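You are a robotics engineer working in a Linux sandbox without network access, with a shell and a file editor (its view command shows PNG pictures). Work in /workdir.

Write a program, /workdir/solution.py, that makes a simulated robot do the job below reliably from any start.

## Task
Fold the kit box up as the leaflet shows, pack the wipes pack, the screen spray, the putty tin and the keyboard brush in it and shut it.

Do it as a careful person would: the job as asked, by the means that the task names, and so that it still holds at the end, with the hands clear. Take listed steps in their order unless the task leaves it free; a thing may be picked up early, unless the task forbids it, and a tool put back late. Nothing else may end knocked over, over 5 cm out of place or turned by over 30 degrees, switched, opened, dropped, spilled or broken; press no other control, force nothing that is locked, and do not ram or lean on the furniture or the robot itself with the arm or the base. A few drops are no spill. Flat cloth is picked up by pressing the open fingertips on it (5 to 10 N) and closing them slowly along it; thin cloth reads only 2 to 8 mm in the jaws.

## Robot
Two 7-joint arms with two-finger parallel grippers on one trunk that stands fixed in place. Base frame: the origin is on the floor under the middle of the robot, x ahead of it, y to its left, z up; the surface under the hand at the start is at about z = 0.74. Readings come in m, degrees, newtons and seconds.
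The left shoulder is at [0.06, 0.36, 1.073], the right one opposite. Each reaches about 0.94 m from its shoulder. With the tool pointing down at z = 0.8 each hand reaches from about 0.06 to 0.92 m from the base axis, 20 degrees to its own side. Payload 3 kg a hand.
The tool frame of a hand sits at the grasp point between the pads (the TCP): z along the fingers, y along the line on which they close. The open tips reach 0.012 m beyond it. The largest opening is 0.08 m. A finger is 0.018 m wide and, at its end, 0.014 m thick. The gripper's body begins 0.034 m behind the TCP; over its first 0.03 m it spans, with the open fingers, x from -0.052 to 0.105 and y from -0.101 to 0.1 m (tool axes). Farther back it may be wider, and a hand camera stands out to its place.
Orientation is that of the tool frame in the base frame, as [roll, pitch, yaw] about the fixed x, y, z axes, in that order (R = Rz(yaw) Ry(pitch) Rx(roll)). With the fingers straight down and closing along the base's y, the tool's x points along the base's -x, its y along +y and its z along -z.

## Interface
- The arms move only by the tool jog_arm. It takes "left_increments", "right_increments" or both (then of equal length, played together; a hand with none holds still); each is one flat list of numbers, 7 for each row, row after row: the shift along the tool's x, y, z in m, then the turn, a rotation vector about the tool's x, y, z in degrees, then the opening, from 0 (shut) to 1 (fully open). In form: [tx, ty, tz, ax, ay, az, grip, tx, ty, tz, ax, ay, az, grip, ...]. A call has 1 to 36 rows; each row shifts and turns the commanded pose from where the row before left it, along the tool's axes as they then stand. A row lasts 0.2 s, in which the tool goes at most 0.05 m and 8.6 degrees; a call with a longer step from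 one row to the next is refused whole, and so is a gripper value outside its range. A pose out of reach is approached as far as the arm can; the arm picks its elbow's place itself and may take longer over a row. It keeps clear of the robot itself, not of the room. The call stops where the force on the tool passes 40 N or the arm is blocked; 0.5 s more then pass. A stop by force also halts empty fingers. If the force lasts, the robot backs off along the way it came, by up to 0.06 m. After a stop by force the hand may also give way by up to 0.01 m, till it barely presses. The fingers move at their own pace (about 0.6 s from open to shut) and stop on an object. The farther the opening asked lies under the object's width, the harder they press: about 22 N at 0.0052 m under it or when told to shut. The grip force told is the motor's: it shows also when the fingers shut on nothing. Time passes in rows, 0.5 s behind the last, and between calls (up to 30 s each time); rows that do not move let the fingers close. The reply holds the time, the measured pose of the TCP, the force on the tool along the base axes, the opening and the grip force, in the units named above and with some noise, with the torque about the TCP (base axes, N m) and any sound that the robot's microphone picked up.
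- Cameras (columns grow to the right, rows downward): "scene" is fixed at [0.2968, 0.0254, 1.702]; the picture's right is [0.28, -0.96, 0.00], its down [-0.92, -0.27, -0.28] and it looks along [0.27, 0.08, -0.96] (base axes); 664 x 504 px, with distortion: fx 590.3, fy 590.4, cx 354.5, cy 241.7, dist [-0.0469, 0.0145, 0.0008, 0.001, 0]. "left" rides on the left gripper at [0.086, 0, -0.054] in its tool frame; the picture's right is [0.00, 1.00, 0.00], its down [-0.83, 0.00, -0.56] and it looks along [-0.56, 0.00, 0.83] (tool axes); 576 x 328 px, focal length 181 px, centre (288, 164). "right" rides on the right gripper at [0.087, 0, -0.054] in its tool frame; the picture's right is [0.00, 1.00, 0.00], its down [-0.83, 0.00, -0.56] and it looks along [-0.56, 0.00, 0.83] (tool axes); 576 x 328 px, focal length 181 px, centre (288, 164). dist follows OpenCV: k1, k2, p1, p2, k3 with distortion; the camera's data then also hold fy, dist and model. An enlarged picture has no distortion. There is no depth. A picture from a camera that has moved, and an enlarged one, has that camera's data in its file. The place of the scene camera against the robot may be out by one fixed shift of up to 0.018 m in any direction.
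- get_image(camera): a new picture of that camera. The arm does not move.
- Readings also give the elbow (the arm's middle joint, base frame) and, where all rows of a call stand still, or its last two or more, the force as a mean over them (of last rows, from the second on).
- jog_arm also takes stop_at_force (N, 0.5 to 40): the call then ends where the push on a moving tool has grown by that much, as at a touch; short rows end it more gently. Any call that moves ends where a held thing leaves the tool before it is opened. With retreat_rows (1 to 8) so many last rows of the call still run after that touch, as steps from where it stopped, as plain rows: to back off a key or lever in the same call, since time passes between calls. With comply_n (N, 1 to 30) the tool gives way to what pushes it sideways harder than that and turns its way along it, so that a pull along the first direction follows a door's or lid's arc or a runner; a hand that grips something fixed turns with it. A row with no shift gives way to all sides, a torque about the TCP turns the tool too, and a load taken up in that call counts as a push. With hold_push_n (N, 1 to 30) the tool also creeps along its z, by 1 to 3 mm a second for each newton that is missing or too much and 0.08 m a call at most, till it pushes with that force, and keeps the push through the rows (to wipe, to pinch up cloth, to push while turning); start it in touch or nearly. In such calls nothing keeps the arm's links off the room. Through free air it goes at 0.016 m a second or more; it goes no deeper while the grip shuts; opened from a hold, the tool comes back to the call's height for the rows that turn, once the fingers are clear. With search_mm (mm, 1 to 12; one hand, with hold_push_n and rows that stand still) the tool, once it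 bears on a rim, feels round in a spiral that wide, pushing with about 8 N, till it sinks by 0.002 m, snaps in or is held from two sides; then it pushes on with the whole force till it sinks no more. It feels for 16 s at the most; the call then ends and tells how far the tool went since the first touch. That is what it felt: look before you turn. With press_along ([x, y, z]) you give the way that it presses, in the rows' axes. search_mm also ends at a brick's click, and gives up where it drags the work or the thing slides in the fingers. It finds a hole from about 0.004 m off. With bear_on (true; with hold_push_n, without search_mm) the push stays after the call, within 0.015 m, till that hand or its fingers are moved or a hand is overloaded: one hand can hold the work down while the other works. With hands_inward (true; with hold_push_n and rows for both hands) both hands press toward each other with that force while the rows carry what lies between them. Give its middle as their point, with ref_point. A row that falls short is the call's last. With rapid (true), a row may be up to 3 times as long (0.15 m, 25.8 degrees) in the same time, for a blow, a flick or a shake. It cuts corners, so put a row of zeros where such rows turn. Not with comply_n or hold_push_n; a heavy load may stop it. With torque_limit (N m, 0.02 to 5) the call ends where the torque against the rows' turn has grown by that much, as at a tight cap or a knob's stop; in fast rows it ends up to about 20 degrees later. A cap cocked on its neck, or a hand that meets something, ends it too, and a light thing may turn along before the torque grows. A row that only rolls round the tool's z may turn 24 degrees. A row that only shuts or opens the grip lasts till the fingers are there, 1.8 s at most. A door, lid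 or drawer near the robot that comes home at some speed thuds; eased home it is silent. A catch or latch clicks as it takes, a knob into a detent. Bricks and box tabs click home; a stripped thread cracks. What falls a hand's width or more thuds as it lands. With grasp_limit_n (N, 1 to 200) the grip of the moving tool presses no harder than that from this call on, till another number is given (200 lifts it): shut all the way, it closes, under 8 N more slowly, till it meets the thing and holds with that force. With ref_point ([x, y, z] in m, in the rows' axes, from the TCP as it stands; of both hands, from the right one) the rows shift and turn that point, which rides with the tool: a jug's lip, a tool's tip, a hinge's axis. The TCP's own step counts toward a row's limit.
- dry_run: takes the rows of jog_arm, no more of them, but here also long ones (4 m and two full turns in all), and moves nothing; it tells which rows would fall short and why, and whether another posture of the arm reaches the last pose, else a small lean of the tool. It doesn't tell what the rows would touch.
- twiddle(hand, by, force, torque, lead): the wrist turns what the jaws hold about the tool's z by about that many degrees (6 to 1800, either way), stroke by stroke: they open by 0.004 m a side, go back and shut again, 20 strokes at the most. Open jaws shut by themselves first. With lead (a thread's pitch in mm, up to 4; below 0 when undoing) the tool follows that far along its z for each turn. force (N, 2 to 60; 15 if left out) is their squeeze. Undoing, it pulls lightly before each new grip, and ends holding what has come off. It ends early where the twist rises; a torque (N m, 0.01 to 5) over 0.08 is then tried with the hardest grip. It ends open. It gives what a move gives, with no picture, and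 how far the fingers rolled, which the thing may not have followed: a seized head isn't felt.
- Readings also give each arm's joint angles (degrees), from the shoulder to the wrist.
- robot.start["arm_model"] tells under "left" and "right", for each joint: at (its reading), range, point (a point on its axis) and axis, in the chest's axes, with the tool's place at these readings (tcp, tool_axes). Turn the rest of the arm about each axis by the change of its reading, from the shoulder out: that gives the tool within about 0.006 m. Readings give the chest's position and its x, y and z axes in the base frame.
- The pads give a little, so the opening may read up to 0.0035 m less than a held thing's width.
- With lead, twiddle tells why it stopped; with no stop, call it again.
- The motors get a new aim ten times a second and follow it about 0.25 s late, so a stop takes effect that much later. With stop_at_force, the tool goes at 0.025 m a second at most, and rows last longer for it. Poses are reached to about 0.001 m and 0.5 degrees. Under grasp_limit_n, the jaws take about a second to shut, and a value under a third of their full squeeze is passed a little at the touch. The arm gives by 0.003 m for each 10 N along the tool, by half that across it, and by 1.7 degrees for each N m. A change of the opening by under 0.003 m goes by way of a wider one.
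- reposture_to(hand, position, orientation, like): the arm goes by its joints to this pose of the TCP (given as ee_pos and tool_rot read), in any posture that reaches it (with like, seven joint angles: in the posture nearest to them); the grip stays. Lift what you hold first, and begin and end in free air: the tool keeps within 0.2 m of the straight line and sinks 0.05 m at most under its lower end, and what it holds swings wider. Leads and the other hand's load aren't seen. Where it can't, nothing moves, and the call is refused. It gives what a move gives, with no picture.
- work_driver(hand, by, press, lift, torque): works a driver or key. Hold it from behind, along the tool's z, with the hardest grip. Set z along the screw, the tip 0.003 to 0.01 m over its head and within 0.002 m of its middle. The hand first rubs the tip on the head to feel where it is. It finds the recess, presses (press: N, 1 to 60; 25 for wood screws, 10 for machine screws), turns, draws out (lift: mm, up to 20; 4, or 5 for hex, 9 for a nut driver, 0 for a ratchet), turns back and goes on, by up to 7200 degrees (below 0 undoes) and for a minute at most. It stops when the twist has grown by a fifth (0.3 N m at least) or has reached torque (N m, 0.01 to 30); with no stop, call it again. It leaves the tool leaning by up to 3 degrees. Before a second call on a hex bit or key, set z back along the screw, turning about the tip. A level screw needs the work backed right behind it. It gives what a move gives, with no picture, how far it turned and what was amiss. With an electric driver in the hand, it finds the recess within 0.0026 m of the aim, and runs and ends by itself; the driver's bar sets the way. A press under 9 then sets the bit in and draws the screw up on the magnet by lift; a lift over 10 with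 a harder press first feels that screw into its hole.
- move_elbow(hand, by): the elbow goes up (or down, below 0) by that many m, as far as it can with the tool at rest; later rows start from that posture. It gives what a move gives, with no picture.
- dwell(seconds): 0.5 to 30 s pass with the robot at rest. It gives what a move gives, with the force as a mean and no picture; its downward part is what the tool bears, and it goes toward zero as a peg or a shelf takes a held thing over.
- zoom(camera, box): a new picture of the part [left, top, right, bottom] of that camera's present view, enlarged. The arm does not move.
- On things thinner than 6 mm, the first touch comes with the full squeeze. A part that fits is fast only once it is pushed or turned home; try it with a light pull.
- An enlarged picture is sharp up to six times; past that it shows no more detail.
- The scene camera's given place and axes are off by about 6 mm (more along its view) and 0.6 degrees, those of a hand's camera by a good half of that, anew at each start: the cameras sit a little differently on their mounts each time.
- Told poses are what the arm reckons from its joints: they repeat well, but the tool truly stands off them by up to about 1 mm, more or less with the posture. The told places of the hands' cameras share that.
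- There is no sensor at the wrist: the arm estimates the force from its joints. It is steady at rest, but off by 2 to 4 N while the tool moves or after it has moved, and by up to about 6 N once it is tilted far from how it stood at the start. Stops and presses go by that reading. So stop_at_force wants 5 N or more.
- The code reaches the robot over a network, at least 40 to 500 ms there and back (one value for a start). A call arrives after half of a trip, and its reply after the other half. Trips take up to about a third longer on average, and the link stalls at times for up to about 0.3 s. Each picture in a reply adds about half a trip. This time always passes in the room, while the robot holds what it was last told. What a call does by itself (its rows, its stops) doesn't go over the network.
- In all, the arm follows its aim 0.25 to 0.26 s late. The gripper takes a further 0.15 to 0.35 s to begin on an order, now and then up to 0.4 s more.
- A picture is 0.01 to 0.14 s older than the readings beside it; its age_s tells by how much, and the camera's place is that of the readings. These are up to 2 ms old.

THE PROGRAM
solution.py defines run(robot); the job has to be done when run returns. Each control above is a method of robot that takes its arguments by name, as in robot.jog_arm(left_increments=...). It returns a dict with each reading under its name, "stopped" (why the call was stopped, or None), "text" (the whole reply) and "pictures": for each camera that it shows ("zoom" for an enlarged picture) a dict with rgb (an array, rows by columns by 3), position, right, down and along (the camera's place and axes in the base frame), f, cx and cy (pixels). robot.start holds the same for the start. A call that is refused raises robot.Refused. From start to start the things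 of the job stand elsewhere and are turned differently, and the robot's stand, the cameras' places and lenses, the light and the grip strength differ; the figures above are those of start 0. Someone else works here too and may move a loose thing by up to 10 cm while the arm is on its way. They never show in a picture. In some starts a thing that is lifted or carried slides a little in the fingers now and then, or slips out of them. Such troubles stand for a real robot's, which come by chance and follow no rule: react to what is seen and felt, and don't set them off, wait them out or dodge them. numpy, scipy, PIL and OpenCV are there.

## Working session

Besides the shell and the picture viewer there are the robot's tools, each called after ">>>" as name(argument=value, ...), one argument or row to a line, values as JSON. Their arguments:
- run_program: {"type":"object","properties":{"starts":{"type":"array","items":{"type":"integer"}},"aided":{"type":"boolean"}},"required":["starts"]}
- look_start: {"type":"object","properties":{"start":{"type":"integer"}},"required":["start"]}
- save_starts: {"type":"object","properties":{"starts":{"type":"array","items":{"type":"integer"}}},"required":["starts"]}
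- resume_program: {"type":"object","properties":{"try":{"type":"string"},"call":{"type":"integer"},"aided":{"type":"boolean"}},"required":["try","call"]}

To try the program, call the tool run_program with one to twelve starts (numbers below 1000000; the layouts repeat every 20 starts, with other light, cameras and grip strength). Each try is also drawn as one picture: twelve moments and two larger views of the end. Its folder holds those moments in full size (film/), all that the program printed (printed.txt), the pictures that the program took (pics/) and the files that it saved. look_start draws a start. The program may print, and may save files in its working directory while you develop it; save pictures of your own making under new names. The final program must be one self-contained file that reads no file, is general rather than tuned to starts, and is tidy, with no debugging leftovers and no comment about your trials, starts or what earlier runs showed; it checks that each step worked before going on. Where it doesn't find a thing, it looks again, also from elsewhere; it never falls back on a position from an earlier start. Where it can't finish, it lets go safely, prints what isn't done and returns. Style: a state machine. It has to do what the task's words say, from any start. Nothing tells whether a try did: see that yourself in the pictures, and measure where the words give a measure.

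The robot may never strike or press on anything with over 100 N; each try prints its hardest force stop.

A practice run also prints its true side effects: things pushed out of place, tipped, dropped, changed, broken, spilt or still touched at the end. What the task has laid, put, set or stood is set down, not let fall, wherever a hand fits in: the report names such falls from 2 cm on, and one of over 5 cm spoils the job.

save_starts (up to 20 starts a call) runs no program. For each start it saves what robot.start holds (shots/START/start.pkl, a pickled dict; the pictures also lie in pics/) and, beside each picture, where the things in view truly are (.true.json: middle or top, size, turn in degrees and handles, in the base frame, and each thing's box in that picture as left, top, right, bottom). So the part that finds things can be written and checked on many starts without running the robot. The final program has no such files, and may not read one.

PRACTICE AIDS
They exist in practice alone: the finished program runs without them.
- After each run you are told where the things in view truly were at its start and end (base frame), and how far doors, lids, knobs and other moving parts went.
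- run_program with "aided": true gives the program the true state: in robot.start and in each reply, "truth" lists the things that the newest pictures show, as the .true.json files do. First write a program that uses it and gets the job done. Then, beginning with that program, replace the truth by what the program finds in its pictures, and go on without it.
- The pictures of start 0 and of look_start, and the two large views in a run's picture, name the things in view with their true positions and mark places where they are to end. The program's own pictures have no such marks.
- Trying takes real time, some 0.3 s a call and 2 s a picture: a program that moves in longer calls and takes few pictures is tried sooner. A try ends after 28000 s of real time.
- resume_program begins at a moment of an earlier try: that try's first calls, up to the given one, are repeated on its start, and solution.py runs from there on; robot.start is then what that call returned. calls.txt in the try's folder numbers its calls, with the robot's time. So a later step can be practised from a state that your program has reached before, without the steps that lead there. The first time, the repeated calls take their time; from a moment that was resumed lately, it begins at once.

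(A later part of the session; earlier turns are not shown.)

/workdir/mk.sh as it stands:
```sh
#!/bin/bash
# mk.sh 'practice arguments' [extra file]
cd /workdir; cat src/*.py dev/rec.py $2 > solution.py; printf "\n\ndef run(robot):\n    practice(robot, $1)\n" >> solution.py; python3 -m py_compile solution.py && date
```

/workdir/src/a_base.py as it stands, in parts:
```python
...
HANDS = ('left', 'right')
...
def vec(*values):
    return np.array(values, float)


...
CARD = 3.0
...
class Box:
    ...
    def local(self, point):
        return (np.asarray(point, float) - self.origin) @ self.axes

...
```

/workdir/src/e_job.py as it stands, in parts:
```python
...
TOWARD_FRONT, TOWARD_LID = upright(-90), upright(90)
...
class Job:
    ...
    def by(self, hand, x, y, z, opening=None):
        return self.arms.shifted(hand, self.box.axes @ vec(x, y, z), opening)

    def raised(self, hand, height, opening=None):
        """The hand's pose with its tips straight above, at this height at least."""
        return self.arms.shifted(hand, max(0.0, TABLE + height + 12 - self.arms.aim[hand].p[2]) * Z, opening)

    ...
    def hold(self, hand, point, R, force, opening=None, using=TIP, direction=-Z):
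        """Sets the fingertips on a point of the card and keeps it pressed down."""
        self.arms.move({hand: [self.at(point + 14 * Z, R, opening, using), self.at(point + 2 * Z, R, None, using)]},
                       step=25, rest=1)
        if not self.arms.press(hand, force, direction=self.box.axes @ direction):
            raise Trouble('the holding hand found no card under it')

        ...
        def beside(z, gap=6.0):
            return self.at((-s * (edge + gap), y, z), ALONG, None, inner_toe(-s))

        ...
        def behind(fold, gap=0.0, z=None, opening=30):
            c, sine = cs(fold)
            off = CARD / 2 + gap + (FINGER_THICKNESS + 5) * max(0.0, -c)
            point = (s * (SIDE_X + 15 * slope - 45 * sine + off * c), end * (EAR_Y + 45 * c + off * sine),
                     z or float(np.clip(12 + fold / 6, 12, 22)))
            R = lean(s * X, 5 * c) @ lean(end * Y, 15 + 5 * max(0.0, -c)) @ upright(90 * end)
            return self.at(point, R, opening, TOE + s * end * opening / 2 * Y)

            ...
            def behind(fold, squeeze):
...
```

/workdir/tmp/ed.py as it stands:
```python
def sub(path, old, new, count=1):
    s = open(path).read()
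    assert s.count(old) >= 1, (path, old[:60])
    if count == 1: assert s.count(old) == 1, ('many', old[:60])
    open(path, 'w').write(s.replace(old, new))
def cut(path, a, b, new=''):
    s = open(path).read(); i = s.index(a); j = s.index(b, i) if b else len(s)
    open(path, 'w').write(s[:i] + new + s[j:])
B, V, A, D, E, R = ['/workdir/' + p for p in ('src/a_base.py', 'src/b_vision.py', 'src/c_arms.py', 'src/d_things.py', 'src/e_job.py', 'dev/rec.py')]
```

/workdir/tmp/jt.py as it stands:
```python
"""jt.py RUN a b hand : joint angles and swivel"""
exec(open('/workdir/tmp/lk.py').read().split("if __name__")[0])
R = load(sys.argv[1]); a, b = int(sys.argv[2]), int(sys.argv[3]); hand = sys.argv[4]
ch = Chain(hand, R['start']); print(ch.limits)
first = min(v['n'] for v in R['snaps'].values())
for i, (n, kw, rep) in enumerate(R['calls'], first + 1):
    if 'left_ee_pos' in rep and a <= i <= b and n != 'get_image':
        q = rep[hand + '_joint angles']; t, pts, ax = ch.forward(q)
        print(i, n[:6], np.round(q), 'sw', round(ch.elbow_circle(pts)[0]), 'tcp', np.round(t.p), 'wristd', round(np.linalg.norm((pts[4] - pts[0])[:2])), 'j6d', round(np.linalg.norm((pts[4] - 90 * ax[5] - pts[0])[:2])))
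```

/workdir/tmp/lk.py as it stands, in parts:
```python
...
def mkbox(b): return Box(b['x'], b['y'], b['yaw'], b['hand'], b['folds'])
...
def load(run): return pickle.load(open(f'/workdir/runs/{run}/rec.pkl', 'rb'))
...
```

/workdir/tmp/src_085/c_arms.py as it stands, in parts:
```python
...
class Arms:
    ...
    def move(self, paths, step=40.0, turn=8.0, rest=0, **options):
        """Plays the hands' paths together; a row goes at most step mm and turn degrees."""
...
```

```bash
cd /workdir && sed -n 700,960p src/e_job.py; cat dev/rec.py
```

```text
        That spring against the side wall is what keeps the lid shut.
        """
        front, lid, arms = self.front_hand, self.lid_hand, self.arms
        self.approach(lambda: {front: [self.at((0, 20, 100), TOWARD_FRONT, 60), self.at((0, 150, 80), TOWARD_FRONT)],
                               lid: [self.at((0, 330, 100), lean(Y, 22) @ TOWARD_LID, FULL_OPENING)]})
        self.hold(front, vec(0, 150, CARD), TOWARD_FRONT, 32)

        def crease(name, top, reach, tilt, lowest, finger):
            def behind(fold, squeeze):
                x, z = edge_of(0, reach, fold)
                if fold >= 90 - tilt:
                    c, s = cs(fold)
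                    x, z = edge_of(0, reach - 8, fold)
                    return finger(x - squeeze * s, z + squeeze * c)
                low = max(lowest, z - 8)
                return finger(x - (z - low) * math.tan(math.radians(tilt)) - squeeze, low)

            start, rest = min(self.box.folds[name], 80), 0.55 * top
            arms.move({lid: [finger(reach + 10, 60), behind(start - 2, -10)]}, step=25)
            arms.move({lid: [behind(a, 5 if a < 80 else 3.5) for a in (start - 2, *range(25, top, 15), top) if a >= start - 2]},
                      step=8, rest=15 if name == 'flap' else 4)
            arms.move({lid: [behind(a, -5) for a in np.linspace(top - 20, rest - 30, 4)] + [finger(reach - 5, 62)]}, step=15)
            self.box = self.box.changed({name: rest})

        for s, side in SIDES.items():
            if self.box.folds[f'{side} wing'] < CREASED[f'{side} wing']:
                crease(f'{side} wing', 170 if s > 0 else 100, 38.2, 5, 4, lambda out, z: self.at(
                    (s * (WING_X + out), 255, z), lean(s * X, 5) @ lean(Y, 22) @ TOWARD_LID, FULL_OPENING, vec(0, s * 40, 12)))
        if self.box.folds['flap'] < CREASED['flap']:
            crease('flap', 170, FLAP_LEN, 15, 5.5,
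                   lambda out, z: self.at((0, FLAP_Y + out, z), lean(Y, 15) @ TOWARD_LID, 40, TOE))
        arms.move({front: [self.by(front, 0, 0, 15), self.raised(front, 100)], lid: [self.raised(lid, 110)]}, step=20)
        self.look(dict.fromkeys(LID_FLAPS, range(0, 110, 4)))
        if any(self.box.folds[name] < least for name, least in CREASED.items()):
            raise Trouble('a wing or the flap did not stay up')
        return 'raise_back_wall'

    def raise_back_wall(self):
        """Tips the tray onto its back, which creases the back wall and leaves the lid off the table."""
        front, lid, arms = self.front_hand, self.lid_hand, self.arms
        home = self.pinch_front_wall(lambda: self.at((0, 260, 130), TOWARD_LID))
        arms.move({lid: [self.parked(lid)._replace(p=self.box.world((60, 560, 260)))]})
        poses = [self.tipped(home, (0, BACK_Y, 1.5), -X, a) for a in range(0, 91, 10)]
        poses = [pose for pose in poses if np.linalg.norm(pose.p + pose.R @ WRIST - arms.chains[front].shoulder) < 745]
        arms.move({front: poses[1:]}, rest=15)
        arms.move({front: poses[-2:0:-1]})
        arms.lower(front, home, 12)
        self.release()
        self.seat_rim()
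        self.expect(back=35)
        arms.move(self.watching())
        self.look({'back': range(0, 60, 3)})
        if self.box.folds['back'] < 17:
            raise Trouble('the back wall did not stay up')
        return 'pick_thing'

    def plan_grasp(self, name):
        """The best grasp of a thing where it was last seen, with a hand that reaches it if either does."""
        spot = self.spots[name]
        reach = {hand: self.reach(hand, spot.p) for hand in HANDS}
        hands = sorted((hand for hand in HANDS if reach[hand] < max(720, min(reach.values()) + 1)), key=reach.get)
        relief = Relief(self.box.solids() + [bulk(other, s) for other, s in self.spots.items() if other != name])
        return choose_grasp(name, spot, hands, relief)

    def reach(self, hand, point):
        return np.linalg.norm((point - self.arms.chains[hand].shoulder)[:2])

    def pick_thing(self):
        """Takes up the next thing, looking at it from close by until it is seen to lie still."""
        arms = self.arms
        name = min((name for name in THINGS if name not in self.packed), key=lambda name: self.plan_grasp(name).tight)
        width = THINGS[name].size[1]
        self.find_things([name])
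        for _ in range(6):
            spot, (hand, pose, shift, tight) = self.spots[name], self.plan_grasp(name)
            if self.reach(hand, spot.p) > ARM_REACH:
                self.draw_nearer(hand, name)
                continue
            if tight and self.cleared.count(name) < 2 and not self.in_tray(spot.p):
                self.cleared.append(name)
                return 'clear_way'
            hover = pose._replace(p=pose.p + 55 * Z)
            if np.linalg.norm(arms.aim[hand].p - hover.p) < 6 and abs(to_rotvec(arms.aim[hand].R.T @ pose.R)[2]) < 20:
                break
            self.fly(hand, hover)
            loose = [other for other, there in self.spots.items() if not self.in_tray(there.p)]
            if name in loose and name not in self.note_things([self.view(hand)], loose):
                self.find_things([name])
        else:
            raise Trouble(f'the {name} does not lie still')
        arms.settle(hand)
        arms.move({hand: [hover, pose._replace(p=pose.p + 20 * Z)]}, step=20)
        if arms.lower(hand, pose) > 4:
            raise Trouble(f'a finger landed on something beside the {name}')
        self.load = Load(hand, Pose(pose.p + shift, pose.R, 0), width + 6)
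        arms.move({hand: [arms.shifted(hand, shift, width + 7)]}, step=6, rest=1)
        arms.grip(hand, 0)
        arms.carrying, self.facing[name] = True, 0 * X
        arms.move({hand: [self.raised(hand, 25)]}, step=10, rest=1)
        if abs(arms.opening(hand) - width + 2) > 6:
            raise Trouble(f'the {name} is not in the fingers')
        lying = pose.R.T @ spot.R
        squared = rot(Z, -wrap(math.degrees(math.atan2(lying[1, 0], lying[0, 0])), 180)) @ lying
        self.held = (name, Spot(pose.R.T @ (spot.p - pose.p - shift) * (1, 0, 1), squared))
        return 'pack_thing'

    def clear_way(self):
        """Draws the box away from a thing that lies too close to it to be grasped."""
        self.overlook()
        self.move_box(FOR_PICKING)
        self.arms.move({self.front_hand: [self.at((0, RIM_Y, 100), ALONG)]})
        self.seat_rim()
        return 'check_packing'

    def draw_nearer(self, hand, name):
        """Sets the leaning fingertips on a thing that lies too far to be grasped and slides it closer."""
        arms, kind, spot = self.arms, THINGS[name], self.spots[name]
        top = spot.p + spot.R @ vec(*kind.body.mean(0)[:2], kind.size[2])
        way = (arms.chains[hand].shoulder - top) * (1, 1, 0)
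        excess = np.linalg.norm(way) - ARM_REACH
        R = lean(unit(way), min(25.0, 3 + excess / 3.5)) @ ALONG
        self.fly(hand, Pose(top - R @ TIP + 25 * Z, R, 0))
        arms.move({hand: [arms.shifted(hand, -20 * Z)]}, step=10, rest=1)
        if arms.press(hand, 6):
            arms.move({hand: [arms.shifted(hand, (excess + 30) * unit(way))]}, step=8, rest=1)
        arms.move({hand: [self.raised(hand, 90)]}, step=20)
        arms.move({hand: [Pose(arms.aim[hand].p + 90 * unit(way), ALONG, FULL_OPENING)]})
        self.find_things([name])

    def fly(self, hand, goal):
        """Takes a hand to a goal, over the lid unless it is near already; the other hand makes way."""
        arms, other = self.arms, HANDS[hand == 'left']
        if np.linalg.norm(arms.aim[other].p - self.parked(other).p) > 5:
            arms.move({other: [self.raised(other, OVER_LID), self.parked(other)]})
        if np.linalg.norm(arms.aim[hand].p - goal.p) > 35 or abs(to_rotvec(arms.aim[hand].R.T @ goal.R)[2]) > 30:
            arms.move({hand: [self.raised(hand, OVER_LID), goal._replace(p=vec(*goal.p[:2], TABLE + OVER_LID + 12))]})
            arms.spread(hand)
        arms.move({hand: [goal]}, step=30)

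    def slot(self, name):
        """A thing's place in the tray, evened out between a wing and the neighbour in its row."""
        (x, y), low, high = THINGS[name].slot, -WING_ROOM, WING_ROOM
        for other in self.packed:
            if THINGS[other].slot[1] * y > 0:
                xs = self.box.local(bulk(other, self.spots[other]))[:, 0]
                return ((low + xs.min()) / 2 if x < 0 else (xs.max() + high) / 2), y
        return x, y

    def way_to_slot(self, hand, name, grip):
        """The path to over a thing's slot that keeps clearest of the lid: straight, round it or over it."""
        lifted, hover = self.raised(hand, OVER_WALLS), self.at((*THINGS[name].slot, OVER_WALLS), ALONG)
        x, y, _ = self.box.local(lifted.p)
        paths = [[lifted, hover]]
        for out in (150, 175, 200):
            paths.append([lifted, lifted._replace(p=lifted.p + max(0, out - x) * self.box.axes @ X),
                          self.at((out, min(y, 60), OVER_WALLS), ALONG), hover])
        paths.append([self.raised(hand, OVER_LID), self.at((*THINGS[name].slot, OVER_LID), ALONG), hover])
        relief, points = Relief(self.box.solids()), np.concatenate([*underside(50), bulk(name, grip)])

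        def crowding(path):
            poses = self.arms.plan_rows({hand: path}, 10, 8)[hand]
            return sum(max(0, relief.crowding(pose.p + points @ pose.R.T) - 4) for pose in poses)

        return min(paths, key=crowding)

    def pack_thing(self):
        """Carries the thing round the lid, sees how it sits in the fingers and sets it down in its slot."""
        arms, hand, (name, grip) = self.arms, self.load.hand, self.held
        kind, self.load = THINGS[name], self.load._replace(lift=OVER_LID)
        arms.move({hand: self.way_to_slot(hand, name, grip)}, step=25, rest=1)
        arms.settle(hand)
        tool, view = arms.pose(hand), self.view(hand)
        guess = Spot(tool.p + tool.R @ grip.p, tool.R @ grip.R)
        hull, _ = patch(view, kind, OVER_WALLS, lambda point: np.linalg.norm(point - tool.p) < 60)
        if hull is None or abs(arms.opening(hand) - kind.size[1] + 2) > 6:
            raise Trouble(f'the {name} has left the fingers')
        spot = fit_thing(view, kind, hull, guess, vec(6, 0, 2, 0, 0, 0), UP_AND_DOWN).spot
        corners = self.box.local(bulk(name, spot))
        shift = vec(*self.slot(name), CARD) - (*corners.mean(0)[:2], corners[:, 2].min())
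        goal = Pose(tool.p + self.box.axes @ shift, self.at(Z, ALONG).R)
        arms.move({hand: [goal._replace(p=vec(*goal.p[:2], tool.p[2]))]})
        if arms.lower(hand, goal._replace(p=goal.p - Z), 8) > 9:
            raise Trouble(f'the {name} met something on its way down')
        self.release()
        self.packed.append(name)
        self.facing[name] = 3 * spot.R[:, 0]
        return 'check_packing'

    def check_packing(self):
        """Looks into the tray; what does not lie flat in it, clear of the wings and the flap, is packed again."""
        self.overlook()
        views = [self.view(hand) for hand in HANDS]
        self.look(views=views)
        seen = self.note_things(views)
        for name in self.packed:
            corners = self.box.local(bulk(name, self.spots[name]))
            off = abs(corners.mean(0)[:2] - THINGS[name].slot)
            if name not in seen or abs(corners[:, 0]).max() > WING_ROOM + 1.5 or (off > (9, 20)).any():
                self.packed.remove(name)
                raise Trouble(f'the {name} does not lie in its place')
        return 'pick_thing' if len(self.packed) < len(THINGS) else 'turn_to_shut'

    def turn_to_shut(self):
        """Draws the packed box out to where the lid hand has room behind the lid."""
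        self.arms.move(self.watching(180))
        self.move_box(FOR_SHUTTING)
        return 'shut_lid'

    def shut_lid(self):
        """One finger lifts the lid from behind and the other tucks the near wing in as it comes down."""
        front, lid, arms = self.front_hand, self.lid_hand, self.arms

        def behind(back, fold, reach, x, tilt, roll=21.7):
            y, z = outside(BACK_LEN, back, back + fold, reach, 1.5 - FULL_OPENING * cs(roll)[1])
            R = rot((0, *cs(back + fold)), roll) @ lean(Y, tilt) @ TOWARD_LID
            return self.at((x, BACK_Y + y, z), R, FULL_OPENING, TOE - FULL_OPENING / 2 * Y)

        def on_top(fold):
            return behind(90, fold, 100, -85, 15, 0)

        def tucking(y, z):
            return self.at((0, y, z), LEANING_OUT, FULL_OPENING, TOE)

        low = self.box.folds['back'] - 5
        self.hold_front_wall(lambda: self.at((0, 320, 230), TOWARD_LID, FULL_OPENING), 28)
        arms.move({lid: [behind(low, 0, 190, -118, 42), behind(low, 0, 147, -118, 42)]})
        arms.spread(lid)
        arms.move({lid: [behind(*a) for a in ((44, 1, 147, -118, 42), (58, 2, 145, -118, 45), (72, 4, 140, -118, 50),
                                              (85, 6, 135, -118, 56), (87, 6, 100, -118, 56),
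                                              (90, 15, 100, -118, 60), (90, 30, 100, -118, 60))]}, step=25)
        arms.move({lid: [behind(90, 30, 100, -70, 60)]}, step=10, rest=1)
        arms.move({lid: [behind(90, fold, 100, -70, 90 - fold) for fold in (45, 55, 65)]}, step=10, stop_at_force=12)
        arms.move({lid: [behind(90, 65, 100, -85, 25, roll) for roll in (12, 0)] + [on_top(70)]}, step=10)
        arms.move({front: [tucking(-80, 64), tucking(-68, 64)]}, step=4, rest=1)
        arms.move({lid: [on_top(75), on_top(80)]}, step=5, stop_at_force=18)
        arms.move({front: [tucking(-95, 70), tucking(-130, 120)]}, step=15)
        arms.move({lid: [on_top(85), on_top(90)]}, step=5, stop_at_force=18)
        arms.move({lid: [self.by(lid, 0, 0, -2)]}, step=2, rest=20)
        arms.move({lid: [self.by(lid, 0, 0, 12)]}, step=4)
        arms.move({lid: [self.raised(lid, 110), *self.watching()[lid]]})
        self.seat_rim()
        return 'check_lid'

    def check_lid(self):
        """Sees that the lid has stayed down, with both wings inside."""
        self.arms.move({hand: [self.raised(hand, 120)] + path for hand, path in self.watching().items()})
        self.expect(back=90, lid=90, near_wing=90)
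        self.look({'lid': range(30, 93, 3), 'back': range(30, 93, 3), **dict.fromkeys(WINGS, range(0, 100, 15))})
        if min(self.box.folds[name] for name in ['back', 'lid'] + WINGS) < 80:
            raise Trouble('the lid is not shut')
        return 'done'


def run(robot):
    Job(robot).run()


# ======================================================================= practice-only recorder
import pickle, os, copy
np.set_printoptions(precision=1, suppress=True, linewidth=200)
TN = {'kit box front wall': 'front', 'kit box wall top': 'rim', 'kit box inner wall': 'inner', 'kit box back wall': 'back', 'kit box lid': 'lid', 'kit box lid flap': 'flap'}
def short(n): return ''.join(w[0] for w in n.split()) if ' ' in n else n[:2]
def seg_gap(a, b):
    t = np.linspace(0, 1, 12)[:, None]; A = a[0] + t * (a[1] - a[0]); B = b[0] + t * (b[1] - b[0])
    return np.linalg.norm(A[:, None] - B[None], axis=2).min() - a[2] - b[2]
PN = 'upper fore strut j6 wrist flange bar cam block fA fB'.split()
def gap_of(parts):
    n = len(parts) // 2
    t = np.linspace(0, 1, 12)[:, None]; P = np.array([a + t * (b - a) for a, b, r in parts]); r = np.array([p[2] for p in parts])
    D = np.linalg.norm(P[:n, None, :, None] - P[None, n:, None], axis=-1).min((2, 3)) - r[:n, None] - r[n:]
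    i, j = np.unravel_index(D.argmin(), D.shape)
    return D[i, j], PN[i], PN[j]
class Rec:
    def __init__(s, robot):
        s.r = robot; s.start = robot.start; s.Refused = robot.Refused; s.truth = []; s.n = 0; s.job = None; s.calls = []; s.gap = (999,); s.verbose = False; s.fmax = 0
    def __getattr__(s, name):
        def f(**kw):
            r = getattr(s.r, name)(**kw); s.n += 1
            if r.get('truth'): s.truth = r['truth']
            s.calls.append((name, kw, {k: v for k, v in r.items() if k != 'pictures'}))
            if 'left_ee_pos' in r and s.job:
                s.job.arms.reading = r; s.gap = min(s.gap, gap_of(s.job.arms.parts()))
                s.fmax = max(s.fmax, *[np.linalg.norm(r[h + '_ft_force']) for h in HANDS])
            ex = [l[:170] for l in r['text'].split('\n') if any(k in l for k in ('heard', 'out of reach', 'stopped in', 'left the'))]
            if ex: say('   !', s.n, ex)
            if s.verbose and name == 'jog_arm': s.job.log('     .')
            return r
        return f
LINES = []
def say(*a): LINES.append(' '.join(map(str, a)))
def plain(o):
    if isinstance(o, tuple) and hasattr(o, '_fields'): return ('NT', type(o).__name__, [plain(v) for v in o])
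    if isinstance(o, dict): return {k: plain(v) for k, v in o.items()}
    if isinstance(o, (list, tuple)): return type(o)(plain(v) for v in o)
    return o
def rich(o):
    if isinstance(o, tuple) and len(o) == 3 and isinstance(o[0], str) and o[0] == 'NT': return globals()[o[1]](*[rich(v) for v in o[2]])
    if isinstance(o, dict): return {k: rich(v) for k, v in o.items()}
    if isinstance(o, (list, tuple)): return type(o)(rich(v) for v in o)
    return o
class DevJob(Job):
    def __init__(s, robot):
        rec = Rec(robot); super().__init__(rec); rec.job = s; s.looks = []; s.snaps = {}; s.views = []; s.trail = []
    def true_state(s):
        out = {}
        for t in s.robot.truth:
            n = t['name']
            if n == 'kit box': out['pose'] = (np.array(t['centre']) * 1000, t['yaw'], t['tilt'])
            elif 'now' in t:
                if n in TN: out[TN[n]] = t['now']
                else:
                    w = n.split()[2:]; far = (w[0] == 'right') == (s.box.hand > 0)
                    out[('far ' if far else 'near ') + ' '.join(w[1:]).replace('side', 'wall').replace('lid wing', 'wing')] = t['now']
        return out
    def log(s, tag):
        a = s.arms; out = f"{tag} #{s.robot.n} t={a.reading['t']:.0f}"
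        if s.box is None: return say(out)
        for h, k in ((s.front_hand, 'F'), (s.lid_hand, 'D')):
            out += f" {k}{np.round(s.box.local(a.pose(h).p))}{np.round(np.array(a.reading[h + '_ft_force']) @ s.box.axes)}w{a.opening(h):.0f}"
        out = out.replace('. ', ' ').replace('.]', ']').replace('  ', ' ').replace('  ', ' ').replace('[ ', '[')
        T = s.true_state(); p = T.pop('pose', None)
        say(out, ' '.join(f'{short(n)}={v:.0f}' for n, v in sorted(T.items()) if abs(v) > 0.6), f'box{s.box.local(p[0])} tilt{p[2]}' if p else '')
    def view(s, camera):
        v = super().view(camera); x = (camera, {k: w for k, w in vars(v).items() if k in ('told', 'focal', 'centre', 'dist')}, np.uint8(np.clip(v.raw, 0, 255)), v.free > 0.5, s.true_state() if s.box else None)
        s.seen = getattr(s, 'seen', []) + [x]; s.views.append((s.robot.n, x, s.robot.truth))
        return v
    def note_things(s, views, *a):
        seen = super().note_things(views, *a); T = {t['name']: t for t in s.robot.truth}
        say(f'  things #{s.robot.n}', *[f"{short(n)}{s.box.local(s.spots[n].p)[:2].round()}" + (f"e{(s.spots[n].p[:2] - np.array(T[n]['centre'][:2]) * 1000).round()}" if n in T else '') for n in seen]); return seen
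    def look(s, *a, **k):
        before = s.box; s.seen = s.seen[-len(k['views']):] if 'views' in k else []
        try: return super().look(*a, **k)
        finally:
            T = {}
            for x in s.seen: T.update(x[4])
            p = T.pop('pose', None)
            s.looks.append(dict(n=s.robot.n, before=vars(before), after=vars(s.box), args=(a, {}), seen=s.seen, cams={n: vars(c).copy() for n, c in s.cameras.items()}))
            say(f"  look #{s.robot.n} sh{LAST[0].share:.2f}/{LAST[0].count} at {s.box.x:.0f},{s.box.y:.0f},{s.box.yaw:.0f}", f"err{-s.box.local(p[0])[:2]} {wrap(s.box.yaw - p[1], 180):.1f}" if p else '',
                  ' '.join(f"{short(n)}={v:.0f}" + (f"/{T[n]:.0f}" if n in T else '') for n, v in s.box.folds.items() if (abs(v) > 0.6 or abs(T.get(n, 0)) > 2) and not (v == 90 and abs(T.get(n, 90) - 90) < 3)))
    def snap(s, state):
        key = state if state not in s.snaps else f'{state}@{s.robot.n}'
        s.snaps[key] = dict(n=s.robot.n, box=s.box and dict(vars(s.box)), cameras={n: dict(vars(c)) for n, c in s.cameras.items()}, aim={h: tuple(p) for h, p in s.arms.aim.items()},
                            carrying=s.arms.carrying, clicks=s.arms.clicks, extra=plain({k: v for k, v in vars(s).items() if k in KEEP}))
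    def step(s, state):
        if state == s.stop or s.fails >= s.tries: return 'done'
        s.snap(state); s.robot.gap = (999,); s.robot.fmax = 0; n0 = s.robot.n; mark = ''
        try: return getattr(s, state)()
        except Trouble as t:
            say('TROUBLE', state, t); s.log('   at'); s.fails += 1; mark = '!'
            if s.fails >= s.tries: return 'done'
            raise
        finally:
            g = s.robot.gap; sw = [round(s.arms.chains[h].elbow_circle(s.arms.chains[h].forward(s.arms.angles(h))[1])[0]) for h in HANDS]
            say(f"== {state} #{n0}-{s.robot.n} t={s.arms.reading['t']:.0f} gap {g[0]:.0f}{g[1:]} fmax {s.robot.fmax:.0f} sw{sw}")
            s.trail.append(short(state.replace('_', ' ')) + f'{n0}' + mark + (f'(gap{g[0]:.0f})' if g[0] < 20 else '') + (f'(f{s.robot.fmax:.0f})' if s.robot.fmax > 38 else ''))
    def save(s):
        pickle.dump(dict(snaps=s.snaps, calls=s.robot.calls, looks=s.looks, views=s.views, start={k: v for k, v in s.robot.start.items() if k != 'pictures'}), open('rec.pkl', 'wb'))
        open('log.txt', 'w').write('\n'.join(LINES) + '\n')
    def restore(s, folder, state):
        v = pickle.load(open(f'/workdir/runs/{folder}/rec.pkl', 'rb'))['snaps'][state]; b = v['box']
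        s.box = Box(b['x'], b['y'], b['yaw'], b['hand'], b['folds']); s.robot.n = v['n']
        for n, c in v['cameras'].items(): vars(s.cameras[n]).update(c)
        s.arms.aim = {h: Pose(*p) for h, p in v['aim'].items()}; vars(s).update(rich(v['extra'])); s.arms.carrying = v.get('carrying', False); s.arms.clicks = v.get('clicks', 0)
KEEP = ('front_hand', 'lid_hand', 'table', 'spots', 'packed', 'holding', 'farthest', 'load', 'held', 'facing', 'cleared', 'troubled')
LAST = [None]; _fit = fit_box
def fit_box(*a, **k):
    LAST[0] = _fit(*a, **k); return LAST[0]
def practice(robot, resume=None, state='survey', stop=None, tries=1, verbose=False, cls=None, loud=False):
    if resume and 'arm_model' not in robot.start:
        robot.start['arm_model'] = pickle.load(open(f'/workdir/runs/{resume}/rec.pkl', 'rb'))['start']['arm_model']
    job = (cls or DevJob)(robot); job.robot.verbose = verbose; job.stop = stop; job.tries = tries; job.fails = 0
    if resume: job.restore(resume, state)
    try: job.run(state.split('@')[0])
    finally:
        job.snap('end'); job.save()
        print('\n'.join(l for l in LINES if loud or l.startswith('TROUBLE'))); print(' '.join(job.trail))
    return job
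```

```bash
cd /workdir && python3 tmp/cl.py 088_start13 211 232; grep -n TROUBLE runs/088_start13/log.txt runs/087_start7/log.txt; python3 tmp/cl.py 087_start7 214 222
```

```text
212 mov0 F[-1.5 -78.7 111.2][2 1 2]w30 D[0.9 302.1 141.3][1 -0 1]w70 box=[-1 2 1] fla=19 flw=15 fro=89 fs=89 inn=94 nfe=90 nlw=10 ns=89 rim=85 tilt=0
213 jog16 F[-0.4 149.8 90.6][1 0 0]w60 D[-0.2 334.2 112.6][-2 -3 0]w80 box=[-1 2 1] fbe=90 fla=19 flw=15 fs=89 nbe=90 nlw=10 ns=89 rim=85 tilt=0
216 jog5 F[0.1 149.7 17.7][1 0 2]w60 D[-0.1 332.2 112.6][-1 -2 0]w80 box=[-1 0 1] fbe=90 fla=19 flw=15 fs=89 inn=94 nbe=90 nlw=10 ns=89 rim=85 tilt=0
217 jog4 F[0.1 149.5 15.6][-1 -2 11]w60 D[-0.2 332.2 112.7][-2 -2 -0]w80 box=[-1 0 2] fbe=90 fla=19 flw=15 fs=89 inn=94 nbe=90 nlw=10 ns=89 rim=85 tilt=0
218 jog4 F[0.2 149.5 15.4][-4 -6 25]w60 D[-0.4 332.1 112.8][-1 -1 0]w80
219 jog3 F[0.2 149.5 15.3][-5 -8 30]w60 D[-0.5 332 112.9][-0 -1 0]w80
220 jog2 F[0.2 149.6 15.3][-6 -8 32]w60 D[-0.5 332 112.9][-0 -1 1]w80
221 jog8 F[0.3 149.8 15.3][-5 -8 32]w60 D[82.7 260.6 18.9][-7 -2 4]w80 box=[-1 1 2] fbe=90 fla=19 flw=15 fs=89 inn=94 nbe=90 nlw=10 ns=89 rim=85 tilt=0
222 jog21 F[-0.1 151.1 15.3][-4 -5 31]w60 D[7.9 261.2 23.2][4 -1 12]w80 box=[1 2 2] fbe=90 fla=19 flw=172 fs=89 inn=94 nbe=90 nlw=10 ns=89 rim=85 tilt=0
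223 jog11 F[-0.1 151.1 15.3][-5 -6 32]w60 D[68.8 260.5 76.4][-3 0 0]w80 box=[1 2 2] fbe=90 fla=19 flw=92 fs=89 inn=94 nbe=90 nlw=10 ns=89 rim=85 tilt=0
224 jog10 F[0 151.2 15.3][-4 -5 31]w60 D[-82.6 260.4 19.2][-0 -0 9]w80
225 jog16 F[5.6 149.9 15.4][8 -5 30]w60 D[-29.9 259.8 44.4][-5 -1 3]w80 box=[1 0 2] fbe=90 fla=19 flw=92 fs=89 inn=94 nbe=90 nlw=88 ns=89 rim=85 tilt=0
226 jog9 F[5.5 150 15.4][8 -3 29]w60 D[-68.2 260.3 74.6][-2 -1 1]w80 box=[1 0 2] fbe=90 fla=19 flw=92 fs=89 inn=94 nbe=90 nlw=44 ns=89 rim=85 tilt=0
227 jog8 F[5.4 150.1 15.4][6 -3 29]w60 D[0.7 349.2 14.3][-0 -1 0]w40
228 jog36 F[5.2 150 15.4][6 -4 29]w60 D[1.2 273.2 18.9][-2 4 14]w40 box=[-0 0 2] fbe=90 fla=172 flw=92 fs=89 inn=94 nbe=90 nlw=44 ns=89 rim=85 tilt=0
229 jog11 F[5.1 150.1 15.4][6 -3 30]w60 D[1.2 337.8 71.1][-0 1 -1]w40 box=[-0 0 2] fbe=90 fla=98 flw=92 fs=89 inn=94 nbe=90 nlw=44 ns=89 rim=85 tilt=0
230 jog8 F[3.2 151.1 15.9][-0 0 1]w60 D[0.5 337.7 89.6][-1 -1 1]w40 box=[-1 1 2] fbe=90 fla=98 flw=92 fs=89 inn=94 nbe=90 nlw=44 ns=89 rim=85 tilt=0
231 jog8 F[3.5 150.3 15.8][-1 1 2]w60 D[0.2 337.7 202.1][-1 -2 -0]w40 box=[-1 1 1] fbe=90 fla=98 flw=92 fs=89 inn=94 nbe=90 nlw=44 ns=89 rim=85 tilt=0
232 jog13 F[3.4 150.6 201.5][0 1 1]w60 D[0.3 337.8 202 ][-2 -1 -1]w40
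runs/088_start13/log.txt:34:TROUBLE crease_lid_flaps a move ended early: stopped in row 3 (right hand): the force on the tool passed its limit at 40 N (the readings are from after the stop); the commanded pose is now the measured one
runs/087_start7/log.txt:34:TROUBLE crease_lid_flaps a move ended early: stopped in row 10 (left hand): the force on the tool passed its limit at 40 N (the readings are from after the stop); the commanded pose is now the measured one
214 jog4 F[0.8 149.7 15.4][-2 -3 8]w60 D[1.1 333.8 111.1][-1 0 0]w80 box=[-1 1 2] fbe=90 fla=20 flw=16 fs=89 inn=92 nbe=90 nlw=12 ns=89 tilt=0
215 jog4 F[1.2 150.2 15.2][-4 -6 21]w60 D[0.9 333.8 111.3][-1 -0 0]w80 box=[-0 2 2] fbe=90 fla=20 flw=16 fs=89 inn=92 nbe=90 nlw=12 ns=89 tilt=0
216 jog3 F[1.2 150.2 15.1][-6 -9 28]w60 D[0.8 333.8 111.4][-2 1 0]w80
217 jog8 F[1.4 150.4 15 ][-5 -8 28]w60 D[82.4 259.7 19.7][-1 -2 3]w80
218 jog21 F[0.6 151.6 15.1][-5 -5 27]w60 D[8 260.5 24.1][2 -0 11]w80 box=[1 3 2] fbe=90 fla=20 flw=172 fs=89 inn=92 nbe=90 nlw=12 ns=89 tilt=0
219 jog11 F[0.6 151.7 15.1][-6 -5 26]w60 D[69.4 259.7 77.2][-1 -1 -1]w80 box=[1 3 2] fbe=90 fla=20 flw=93 fs=89 inn=92 nbe=90 nlw=12 ns=89 tilt=0
220 jog10 F[0.8 151.6 15.5][-1 1 -1]w60 D[-81.8 259.5 20.2][-2 0 2]w80 box=[1 3 1] fbe=90 fla=20 flw=93 fs=89 inn=92 nbe=90 nlw=12 ns=89 tilt=0
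221 jog13 F[0.7 151.7 15.5][-2 0 -0]w60 D[-83 260.5 201.5][-1 0 -0]w80 box=[2 4 2] fbe=90 fla=20 flw=93 fs=89 inn=92 nbe=90 nlw=12 ns=89 tilt=0
222 jog14 F[1.1 151.5 214.8][1 0 -1]w60 D[-82.8 260.3 201.3][-1 1 -1]w80 box=[2 4 2] fbe=90 fla=20 flw=93 fs=89 nbe=90 nlw=12 ns=89 rim=87 tilt=0
```

```bash
cd /workdir && cat tmp/cl.py; ls runs | tail -22; python3 tmp/jt.py 088_start13 226 232 right
```

```text
"""cl.py RUN a b : calls in the box frame"""
exec(open('/workdir/tmp/lk.py').read().split("if __name__")[0])
exec(open('/workdir/dev/rec.py').read().split('def seg_gap')[0])
R = load(sys.argv[1]); a, b = (int(sys.argv[2]), int(sys.argv[3])) if len(sys.argv) > 3 else (0, 9999)
box = [mkbox(v['box']) for v in R['snaps'].values() if v['box']][0]
first = min(v['n'] for v in R['snaps'].values()); hands = HANDS[::-box.hand]; last = None
for i, (n, kw, rep) in enumerate(R['calls'], first + 1):
    for L in R['looks']:
        if L['n'] == i: box = mkbox(L['after'])
    if 'left_ee_pos' in rep and a <= i <= b and n not in ('get_image',):
        T = {}
        for t in rep.get('truth') or []:
            if t['name'] == 'kit box': T['box'] = box.local(np.array(t['centre']) * 1000).round(); T['tilt'] = t['tilt']
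            elif 'now' in t and abs(t['now']) > 0.6:
                w = t['name'].split()[2:]
                if w[0] in ('left', 'right'): w[0] = 'far' if (w[0] == 'right') == (box.hand > 0) else 'near'
                T[''.join(x[0] for x in w) if t['name'] not in TN else TN[t['name']][:3]] = round(t['now'])
        o = f'{i} {n[:3]}{max(len(kw.get(h + "_increments", [])) for h in HANDS) // 7}'
        for h, k in zip(hands, 'FD'):
            o += f" {k}{box.local(np.array(rep[h + '_ee_pos']) * 1000)}{(np.array(rep[h + '_ft_force']) @ box.axes).round()}w{rep[h + '_width'] * 1000:.0f}"
        t = ' '.join(f'{k}={v}' for k, v in sorted(T.items()))
        print(' '.join((o + ' ' + (t if t != last else '')).replace('. ', ' ').replace('.]', ']').split()).replace('[ ', '[')); last = t
083_start10
083_start12
083_start3
083_start5
083_start6
084_start12
084_start6
085_start10
085_start12
085_start3
085_start5
086_start10
086_start3
086_start5
087_start10
087_start2
087_start4
087_start7
088_start11
088_start13
088_start8
088_start9
[[-164.  -99. -164.    6. -164.  -33. -209.]
 [ 164.   99.  164.  174.  164.  179.  119.]]
226 jog_ar [-21.  72.  65. 111. -81.  61.  -6.] sw 62 tcp [503.  20. 756.] wristd 522 j6d 594
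227 jog_ar [-21.  72.  65. 111. -81.  61.  -6.] sw 62 tcp [503.  19. 755.] wristd 522 j6d 594
228 jog_ar [-21.  72.  65. 111. -81.  61.  -6.] sw 62 tcp [503.  19. 755.] wristd 522 j6d 594
229 jog_ar [-21.  72.  65. 111. -81.  61.  -6.] sw 62 tcp [503.  19. 755.] wristd 522 j6d 594
230 jog_ar [-20.  72.  65. 112. -80.  61.  -7.] sw 61 tcp [500.  20. 756.] wristd 522 j6d 594
231 jog_ar [-21.  72.  65. 112. -80.  61.  -7.] sw 61 tcp [501.  19. 756.] wristd 521 j6d 593
232 jog_ar [-30.  60.  84. 114. -64.  74. -12.] sw 61 tcp [500.  19. 942.] wristd 515 j6d 582
```

```bash
cd /workdir && cat src/d_things.py
```

```text
# --------------------------------------------------------------------- the table and the things

Table = namedtuple('Table', 'near right left')
Kind = namedtuple('Kind', 'hue hue_range saturation size body trim slot')
Spot = namedtuple('Spot', 'p R')
Sighting = namedtuple('Sighting', 'spot miss scale facing', defaults=(0 * X,))
Grasp = namedtuple('Grasp', 'hand pose shift tight')
Needs = namedtuple('Needs', 'yaw supported zones front_reach lid_reach')
GRIP_HEIGHT = 7.0
COMPASS = np.array([cs(a) for a in range(0, 360, 10)])
UP_AND_DOWN = COMPASS[abs(COMPASS[:, 0]) < 0.2]


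def rounded(length, width, height, radius, bevel=0.0, x=0.0, y=0.0):
    """The corners of a block with rounded upright edges and bevelled level ones, standing on (x, y)."""
    return np.array([(x + (radius - inset) * c + np.sign(c) * (length / 2 - radius),
                      y + (radius - inset) * s + np.sign(s) * (width / 2 - radius), z)
                     for z, inset in ((0, bevel), (bevel, 0), (height - bevel, 0), (height, bevel))
                     for c, s in map(cs, np.arange(11.25, 360, 22.5))])


# In packing order. Each has its length along x; body is its coloured part and trim the rest.
THINGS = {
    'keyboard brush': Kind(5, 11, 0.45, (60, 32, 18), rounded(60, 18, 18, 3, 2, y=-7),
                           rounded(54, 12, 14, 1, y=10), (38, -29)),
    'putty tin': Kind(47, 7, 0.62, (44, 44, 21), rounded(44, 44, 21, 22, 1), None, (45, 30)),
    'screen spray': Kind(212, 10, 0.4, (83, 30, 20), rounded(62, 30, 20, 7, 4, x=-10.5),
                         np.array([(x, 8 * c, 10 + 8 * s) for x in (21, 41.5) for c, s in COMPASS[::3]]), (-27, 37)),
    'wipes pack': Kind(115, 28, 0.3, (70, 46, 20), rounded(70, 46, 20, 4, 3), None, (-33, -22)),
}


def find_table(views, box, cell=4.0):
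    """The rectangle round the box that holds the most white and the least else."""
    xs, ys = np.arange(120, box.x + 130, cell), np.arange(box.y - 600, box.y + 600, cell)
    white = 0
    for view in views:
        high, low = view.rgb.max(2), view.rgb.min(2)
        plain = (low > 0.8 * high) & (low > 0.35 * np.percentile(low, 95))
        seen = view.free * (1 - cv2.dilate(view.silhouette(box.solids()), np.ones((5, 5), np.uint8)))
        white = white + view.from_above(np.float32(np.where(plain, 1, -1) * seen), xs, ys)
    sums = (np.clip(white, -1, 1) - 0.05)[::-1].cumsum(0)[::-1].cumsum(1)
    half = len(ys) // 2
    i = (sums[:, half:].max(1) - sums[:, :half].min(1)).argmax()
    right, left = sums[i, :half].argmin(), half + sums[i, half:].argmax()
    return Table(xs[i] - cell / 2, ys[right] + cell / 2, ys[left] + cell / 2)


def patch(view, kind, height, wanted):
    """The hull of the largest patch of a thing's colour at a wanted place, and that place."""
    hue, saturation, value = np.moveaxis(cv2.cvtColor(view.rgb, cv2.COLOR_RGB2HSV), 2, 0)
    tinged = (abs(wrap(hue - kind.hue)) < kind.hue_range) & (saturation > 0.6 * kind.saturation) & (value > 20)
    count, labels, _, centres = cv2.connectedComponentsWithStats(cv2.dilate(np.uint8(tinged), np.ones((5, 5), np.uint8)))
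    sizes = np.bincount(labels[tinged & (saturation > kind.saturation)], minlength=count)
    for label in np.argsort(-sizes)[:6]:
        point, scale = view.ground(centres[label], height)
        if sizes[label] > max(15, 80 * scale ** 2) and wanted(point):
            return cv2.convexHull(np.int32(np.argwhere(tinged & (labels == label))[:, ::-1]))[:, 0], point
    return None, None


def fit_thing(view, kind, hull, guess, sigma, compass=COMPASS):
    """Shifts and turns a thing, each way about as far as sigma allows, till its outline is the hull."""
    reach, place = (hull @ compass.T).max(0) + 0.5, view.place()
    scale = view.focal[0] / max((guess.p - place[0]) @ place[1][:, 2], 30)

    def spot(change):
        return Spot(guess.p + guess.R @ (sigma * change)[:3], guess.R @ from_rotvec((sigma * change)[3:]))

    def misses(change):
        p, R = spot(change)
        return ((view.project(p + kind.body @ R.T, place) @ compass.T).max(0) - reach) / scale

    change = least_squares(lambda c: np.r_[misses(c), c], np.zeros(6), loss='soft_l1', max_nfev=30).x
    return Sighting(spot(change), float(np.sqrt(np.mean(misses(change) ** 2))), scale)


def turned_round(kind, spot):
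    """The other way round that a thing can lie with its body in the same place."""
    return Spot(spot.p + spot.R @ (kind.body.mean(0) * (2, 2, 0)), spot.R @ rot(Z, 180))


def trim_contrast(view, kind, spot, scale):
    """How clearly four fifths of the outline of a thing's trim show, or NaN if it is out of sight."""
    outline = cv2.convexHull(np.float32(view.project(spot.p + kind.trim @ spot.R.T)))[:, 0]
    points, directions = rim_samples(outline, 0.5)
    normals = directions[:, 1::-1] * (1, -1) * (1.5 + 2 * scale)
    lines = points[:, None, :2] + normals[:, None] * np.linspace(-1, 1, 9)[:, None]
    body = cv2.dilate(view.silhouette([spot.p + kind.body @ spot.R.T]), np.ones((3, 3), np.uint8))
    shown = sample(view.free * (1 - body), lines).min(1) > 0.99
    if shown.mean() < 0.15:
        return math.nan
    light = sample(np.log(view.rgb.sum(2) + 30), lines[shown])
    return np.percentile(abs(light[:, 2:] - light[:, :-2]).max(1), 20)


def sight(view, name, wanted, floor=0.0):
    """Where a thing lies flat, floor mm over the table, if the view shows it at a wanted place."""
    kind = THINGS[name]
    hull, point = patch(view, kind, floor + kind.size[2] / 2, wanted)
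    if hull is None:
        return None
    guesses = [Spot(point - R @ kind.body.mean(0), R) for R in (rot(Z, a) for a in (0, 60, 120))]
    best = min((fit_thing(view, kind, hull, guess, vec(30, 30, 0, 0, 0, 60)) for guess in guesses), key=lambda s: s.miss)
    if kind.trim is None or best.miss > 3:
        return best
    this, other = (trim_contrast(view, kind, spot, best.scale) + 0.01
                   for spot in (best.spot, turned_round(kind, best.spot)))
    return best._replace(facing=np.nan_to_num(math.log(this / other)) * best.spot.R[:, 0])


def blend(kind, sightings, facing):
    """The best sighting's spot, turned to face this way, at the mean place of those that agree with it."""
    spots = [s.spot if s.spot.R[:, 0] @ facing >= 0 else turned_round(kind, s.spot) for s in sightings]
    weights, places = np.array([s.scale / (s.miss + 1) for s in sightings]), np.array([spot.p for spot in spots])
    weights *= np.linalg.norm(places - places[weights.argmax()], axis=1) < 13
    return Spot(np.average(places, 0, weights), spots[weights.argmax()].R)


def bulk(name, spot):
    """The corners of a whole thing where it lies."""
    length, width, height = THINGS[name].size
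    return spot.p + rounded(length, width, height, width / 2 if length == width else 3) @ spot.R.T


class Relief:
    """How high the solids on the table reach, seen from above, and what comes close to them."""

    CELL, MARGINS = 2.0, (0, 2, 4, 6, 9)

    def __init__(self, solids):
        heights = np.zeros((600, 800), np.float32)
        for corners in solids:
            for share in np.linspace(0, 1, 6):
                top = np.interp(share, (0, 1), (corners[:, 2].min(), corners[:, 2].max()))
                self.draw(heights, corners, top, top - np.ptp(corners[:, 2]) / 5)
        discs = (cv2.getStructuringElement(cv2.MORPH_ELLIPSE, (2 * r + 1,) * 2) for r in self.MARGINS)
        self.widened = [cv2.dilate(heights, disc) for disc in discs]

    def cells(self, points):
        return np.int32(np.round(points[..., 1::-1] / self.CELL)) + (400, 0)

    def draw(self, heights, corners, top, level):
        """Raises to top the cells under that part of a solid which lies over a level."""
        high, low = corners[corners[:, 2] >= level], corners[corners[:, 2] < level]
        shares = (high[:, None, 2] - level) / (high[:, None, 2] - low[:, 2])
        cuts = (high[:, None] + shares[..., None] * (low - high[:, None])).reshape(-1, 3)
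        mask = np.zeros(heights.shape, np.uint8)
        cv2.fillConvexPoly(mask, cv2.convexHull(self.cells(np.r_[high, cuts])), 1)
        np.maximum(heights, mask * np.float32(top - TABLE), out=heights)

    def crowding(self, points):
        """0 for points that are well clear; the closer they come, the more."""
        column, row = np.clip(self.cells(points), 0, (799, 599)).T
        return sum(weight * np.clip((heights[row, column] + TABLE - points[:, 2]).max() / 4, 0, 1)
                   for weight, heights in zip((60, 20, 8, 3, 1), self.widened))


def underside(opening):
    """Points on the fingers and on the lower faces of the hand, in tool axes."""
    fingers = [(x, s * (opening / 2 + out), z) for x in (-9, 0, 9) for s in (1, -1)
               for out, z in ((0, 12), (7, 12), (FINGER_THICKNESS, 12), (FINGER_THICKNESS + 4, 0))]
    body = [(x, y, -34) for x in (-28, 28) for y in range(-100, 101, 20)]
    camera = [(x, y, -38) for x in (50, 75, 105) for y in (-20, 0, 20)] + [(-57, y, -43) for y in (-15, 15)]
    return np.array(fingers, float), np.array(body + camera, float)


def choose_grasp(name, spot, hands, relief):
    """The grasp of a thing that keeps best clear of its neighbours and of the leaflet behind them.

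    The open jaws may stand off the thing's middle; they then come to it while they close.
    """
    length, width, _ = THINGS[name].size
    heading = math.degrees(math.atan2(spot.R[1, 0], spot.R[0, 0]))
    options = []
    for rank, hand in enumerate(hands):
        side = 1 if hand == 'left' else -1
        for turn in range(-120, 50, 15) if length == width else [wrap(side * heading + 42, 180) - 42]:
            R = upright(180 + side * turn)
            for opening in (width + 7, width + 14, min(width + 28, 78), 78):
                fingers, body = underside(opening)
                room = (opening - width) / 2 - 3.5
                for shift in (0, -room, room):
                    p = spot.p + (GRIP_HEIGHT + 12) * Z + shift * R[:, 1]
                    beyond = (p + body @ R.T)[:, 0].max() - spot.p[0]
                    low, high = (relief.crowding(p + points @ R.T) for points in (fingers, body))
                    cost = (2 * low + high + max(0, beyond - 80) / 2 + 6 / (room - abs(shift) + 1)
                            + abs(shift) / 20 + 8 * rank + abs(turn + 15) / 50)
                    options.append((cost, Grasp(hand, Pose(p, R, opening), -shift * R[:, 1], low > 35 or high > 15)))
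    return min(options, key=lambda option: option[0])[1]


def choose_place(box, needs, table, solids, farthest, shoulders):
    """The place on the table that best meets a step's needs, or None if the box may as well stay.

    The supported points of the box must lie on the table and its zones (far, front and back limit)
    clear of the solids and the bench. Each reach is a point with its least and most distance from a
    shoulder. Without a wanted yaw, the box is not turned and not brought nearer.
    """
    wanted = box.yaw if needs.yaw is None else needs.yaw * box.hand

    def over(amount):
        return np.maximum(amount, 0)

    def cost(x, y, yaw):
        c, s = np.cos(np.radians(yaw)), np.sin(np.radians(yaw))

        def room(u, v):
            return x + c * u - s * v * box.hand, y + s * u + c * v * box.hand

        total = 0.02 * np.hypot(x - box.x, y - box.y) + 0.2 * (yaw - wanted) ** 2 + 3 * over(x - farthest)
        for px, py in (room(*point) for point in needs.supported):
            total += 3 * over(np.maximum.reduce([table.near - px, table.right - py, py - table.left]) + 6)
        for _, py in (room(0, end) for zone in needs.zones for end in zone[1:]):
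            total += 3 * over(table.right - 25 - py)
        for shoulder, reaches in zip(shoulders, (needs.front_reach, needs.lid_reach)):
            for point, least, most in reaches:
                px, py = room(*point)
                distance = np.hypot(px - shoulder[0], py - shoulder[1])
                total += 0.04 * (over(least - distance) ** 2 + over(distance - most) ** 2)
        for corners in solids:
            gap = np.inf
            for px, py in corners[16:32:2, :2]:
                u, v = c * (px - x) + s * (py - y), (c * (py - y) - s * (px - x)) * box.hand
                for far, front, back in needs.zones:
                    gap = np.minimum(gap, np.maximum.reduce([u - far, front - v, v - back]))
            total += 3 * over(8 - gap) + 0.1 * over(50 - gap)
        return total

    if needs.yaw is None:
        x, y, _ = box.world([(u, v, 0) for u in (0, 20, 30, 40, 50, 60) for v in range(-200, 201, 5)]).T
        grid = x, y, np.full(len(x), wanted)
    else:
        grid = np.meshgrid(np.arange(table.near + 60, 620, 6), np.arange(table.right, table.left, 8),
                           wanted + np.arange(-14.0, 15, 2))
    costs = cost(*grid)
    if cost(box.x, box.y, box.yaw) < costs.min() + 10:
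        return None
    return box.changed({name: values.flat[costs.argmin()] for name, values in zip(('x', 'y', 'yaw'), grid)})
```

```bash
cd /workdir && cat > tmp/cz.py <<'E'
exec(open('/workdir/tmp/lk.py').read().split("if __name__")[0])
import glob,os
for run in sorted(os.listdir('/workdir/runs'))[-26:]:
    try: R = load(run)
    except Exception as e: continue
    S = R['snaps']
    if 'crease_lid_flaps' not in S or 'survey' not in S: continue
    box = mkbox(S['crease_lid_flaps']['box']); lid = HANDS[::box.hand][0]
    a = S['crease_lid_flaps']['n']; b = S.get('raise_back_wall', S['end'])['n']
    o = run
    for i,(n,kw,rep) in enumerate(R['calls'][a:b], a+1):
        if n=='jog_arm' and lid+'_increments' in kw and len(kw)==1:
            p = box.local(np.array(rep[lid+'_ee_pos'])*1000)
            if p[2]<22 and len(kw[lid+'_increments'])//7<14: o+=f" [{p[0]:.0f} {p[2]:.1f} f{rep[lid+'_ft_force'][2]:.0f}]"
    print(o)
E
python3 tmp/cz.py
```

```text
082_start17 [-1 21.6 f1]
083_start1 [83 19.3 f6] [-82 19.0 f2] [1 14.7 f1]
084_start12 [80 18.7 f4] [-85 18.5 f1] [-1 14.9 f-0]
084_start6 [81 18.7 f2] [-85 19.1 f-2] [-1 15.3 f-0]
085_start10 [81 19.1 f1] [-84 19.1 f4] [-0 19.2 f-1]
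085_start12 [81 19.2 f0] [-85 18.8 f0] [-1 15.9 f0]
085_start3 [82 18.9 f1] [-83 19.1 f2] [-0 15.2 f-1]
085_start5 [82 19.0 f-0] [-84 19.5 f0] [0 16.2 f2]
086_start10 [81 19.2 f0] [-84 19.4 f3] [0 18.1 f-1]
086_start3 [81 18.9 f1] [-84 18.9 f0] [-1 15.0 f-1]
086_start5 [83 19.0 f1] [-83 19.5 f-1] [0 16.3 f3]
087_start10 [81 19.4 f-2] [-84 19.2 f4] [1 17.5 f0]
087_start2 [82 18.8 f2] [-83 19.3 f-0] [0 14.8 f-1]
087_start4 [83 19.3 f2] [-82 18.6 f2] [0 15.4 f-0]
087_start7 [83 19.7 f3] [-82 20.2 f2] [-85 20.0 f7] [-4 16.0 f1]
088_start11 [82 19.3 f6] [-84 19.2 f8] [-0 15.7 f1]
088_start13 [83 18.9 f4] [-82 19.2 f9] [1 14.3 f0]
088_start8 [82 18.9 f1] [-83 18.7 f0] [0 15.1 f0]
088_start9 [82 19.7 f2] [-83 19.0 f-0] [1 14.9 f0]
```

```bash
cd /workdir && cat > tmp/e1.py <<'E'
exec(open('/workdir/tmp/ed.py').read())
sub(E, """            arms.move({lid: [finger(reach + 10, 60), behind(start - 2, -10)]}, step=25)
""", """            beside = behind(start - 2, -10)
            arms.move({lid: [finger(reach + 10, 60), beside._replace(p=beside.p + 8 * Z)]}, step=25)
            arms.move({lid: [beside]}, step=3)
""")
sub(E, "38.2, 5, 4, lambda", "38.2, 5, 5, lambda")
sub(E, "self.hold(front, vec(0, 150, CARD), TOWARD_FRONT, 32)", "self.hold(front, vec(0, 150, CARD), TOWARD_FRONT, 29)")
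sub(E, """        arms.move({front: [self.by(front, 0, 0, 15), self.raised(front, 100)], lid: [self.raised(lid, 110)]}, step=20)
""", """        arms.move({front: [self.by(front, 0, 0, 20)]}, step=20)
        arms.move({front: [self.raised(front, 100)], lid: [self.raised(lid, 110)]}, step=20)
""")
E
python3 tmp/e1.py && ./mk.sh "tries=3"
```

```text
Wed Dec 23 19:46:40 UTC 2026
```

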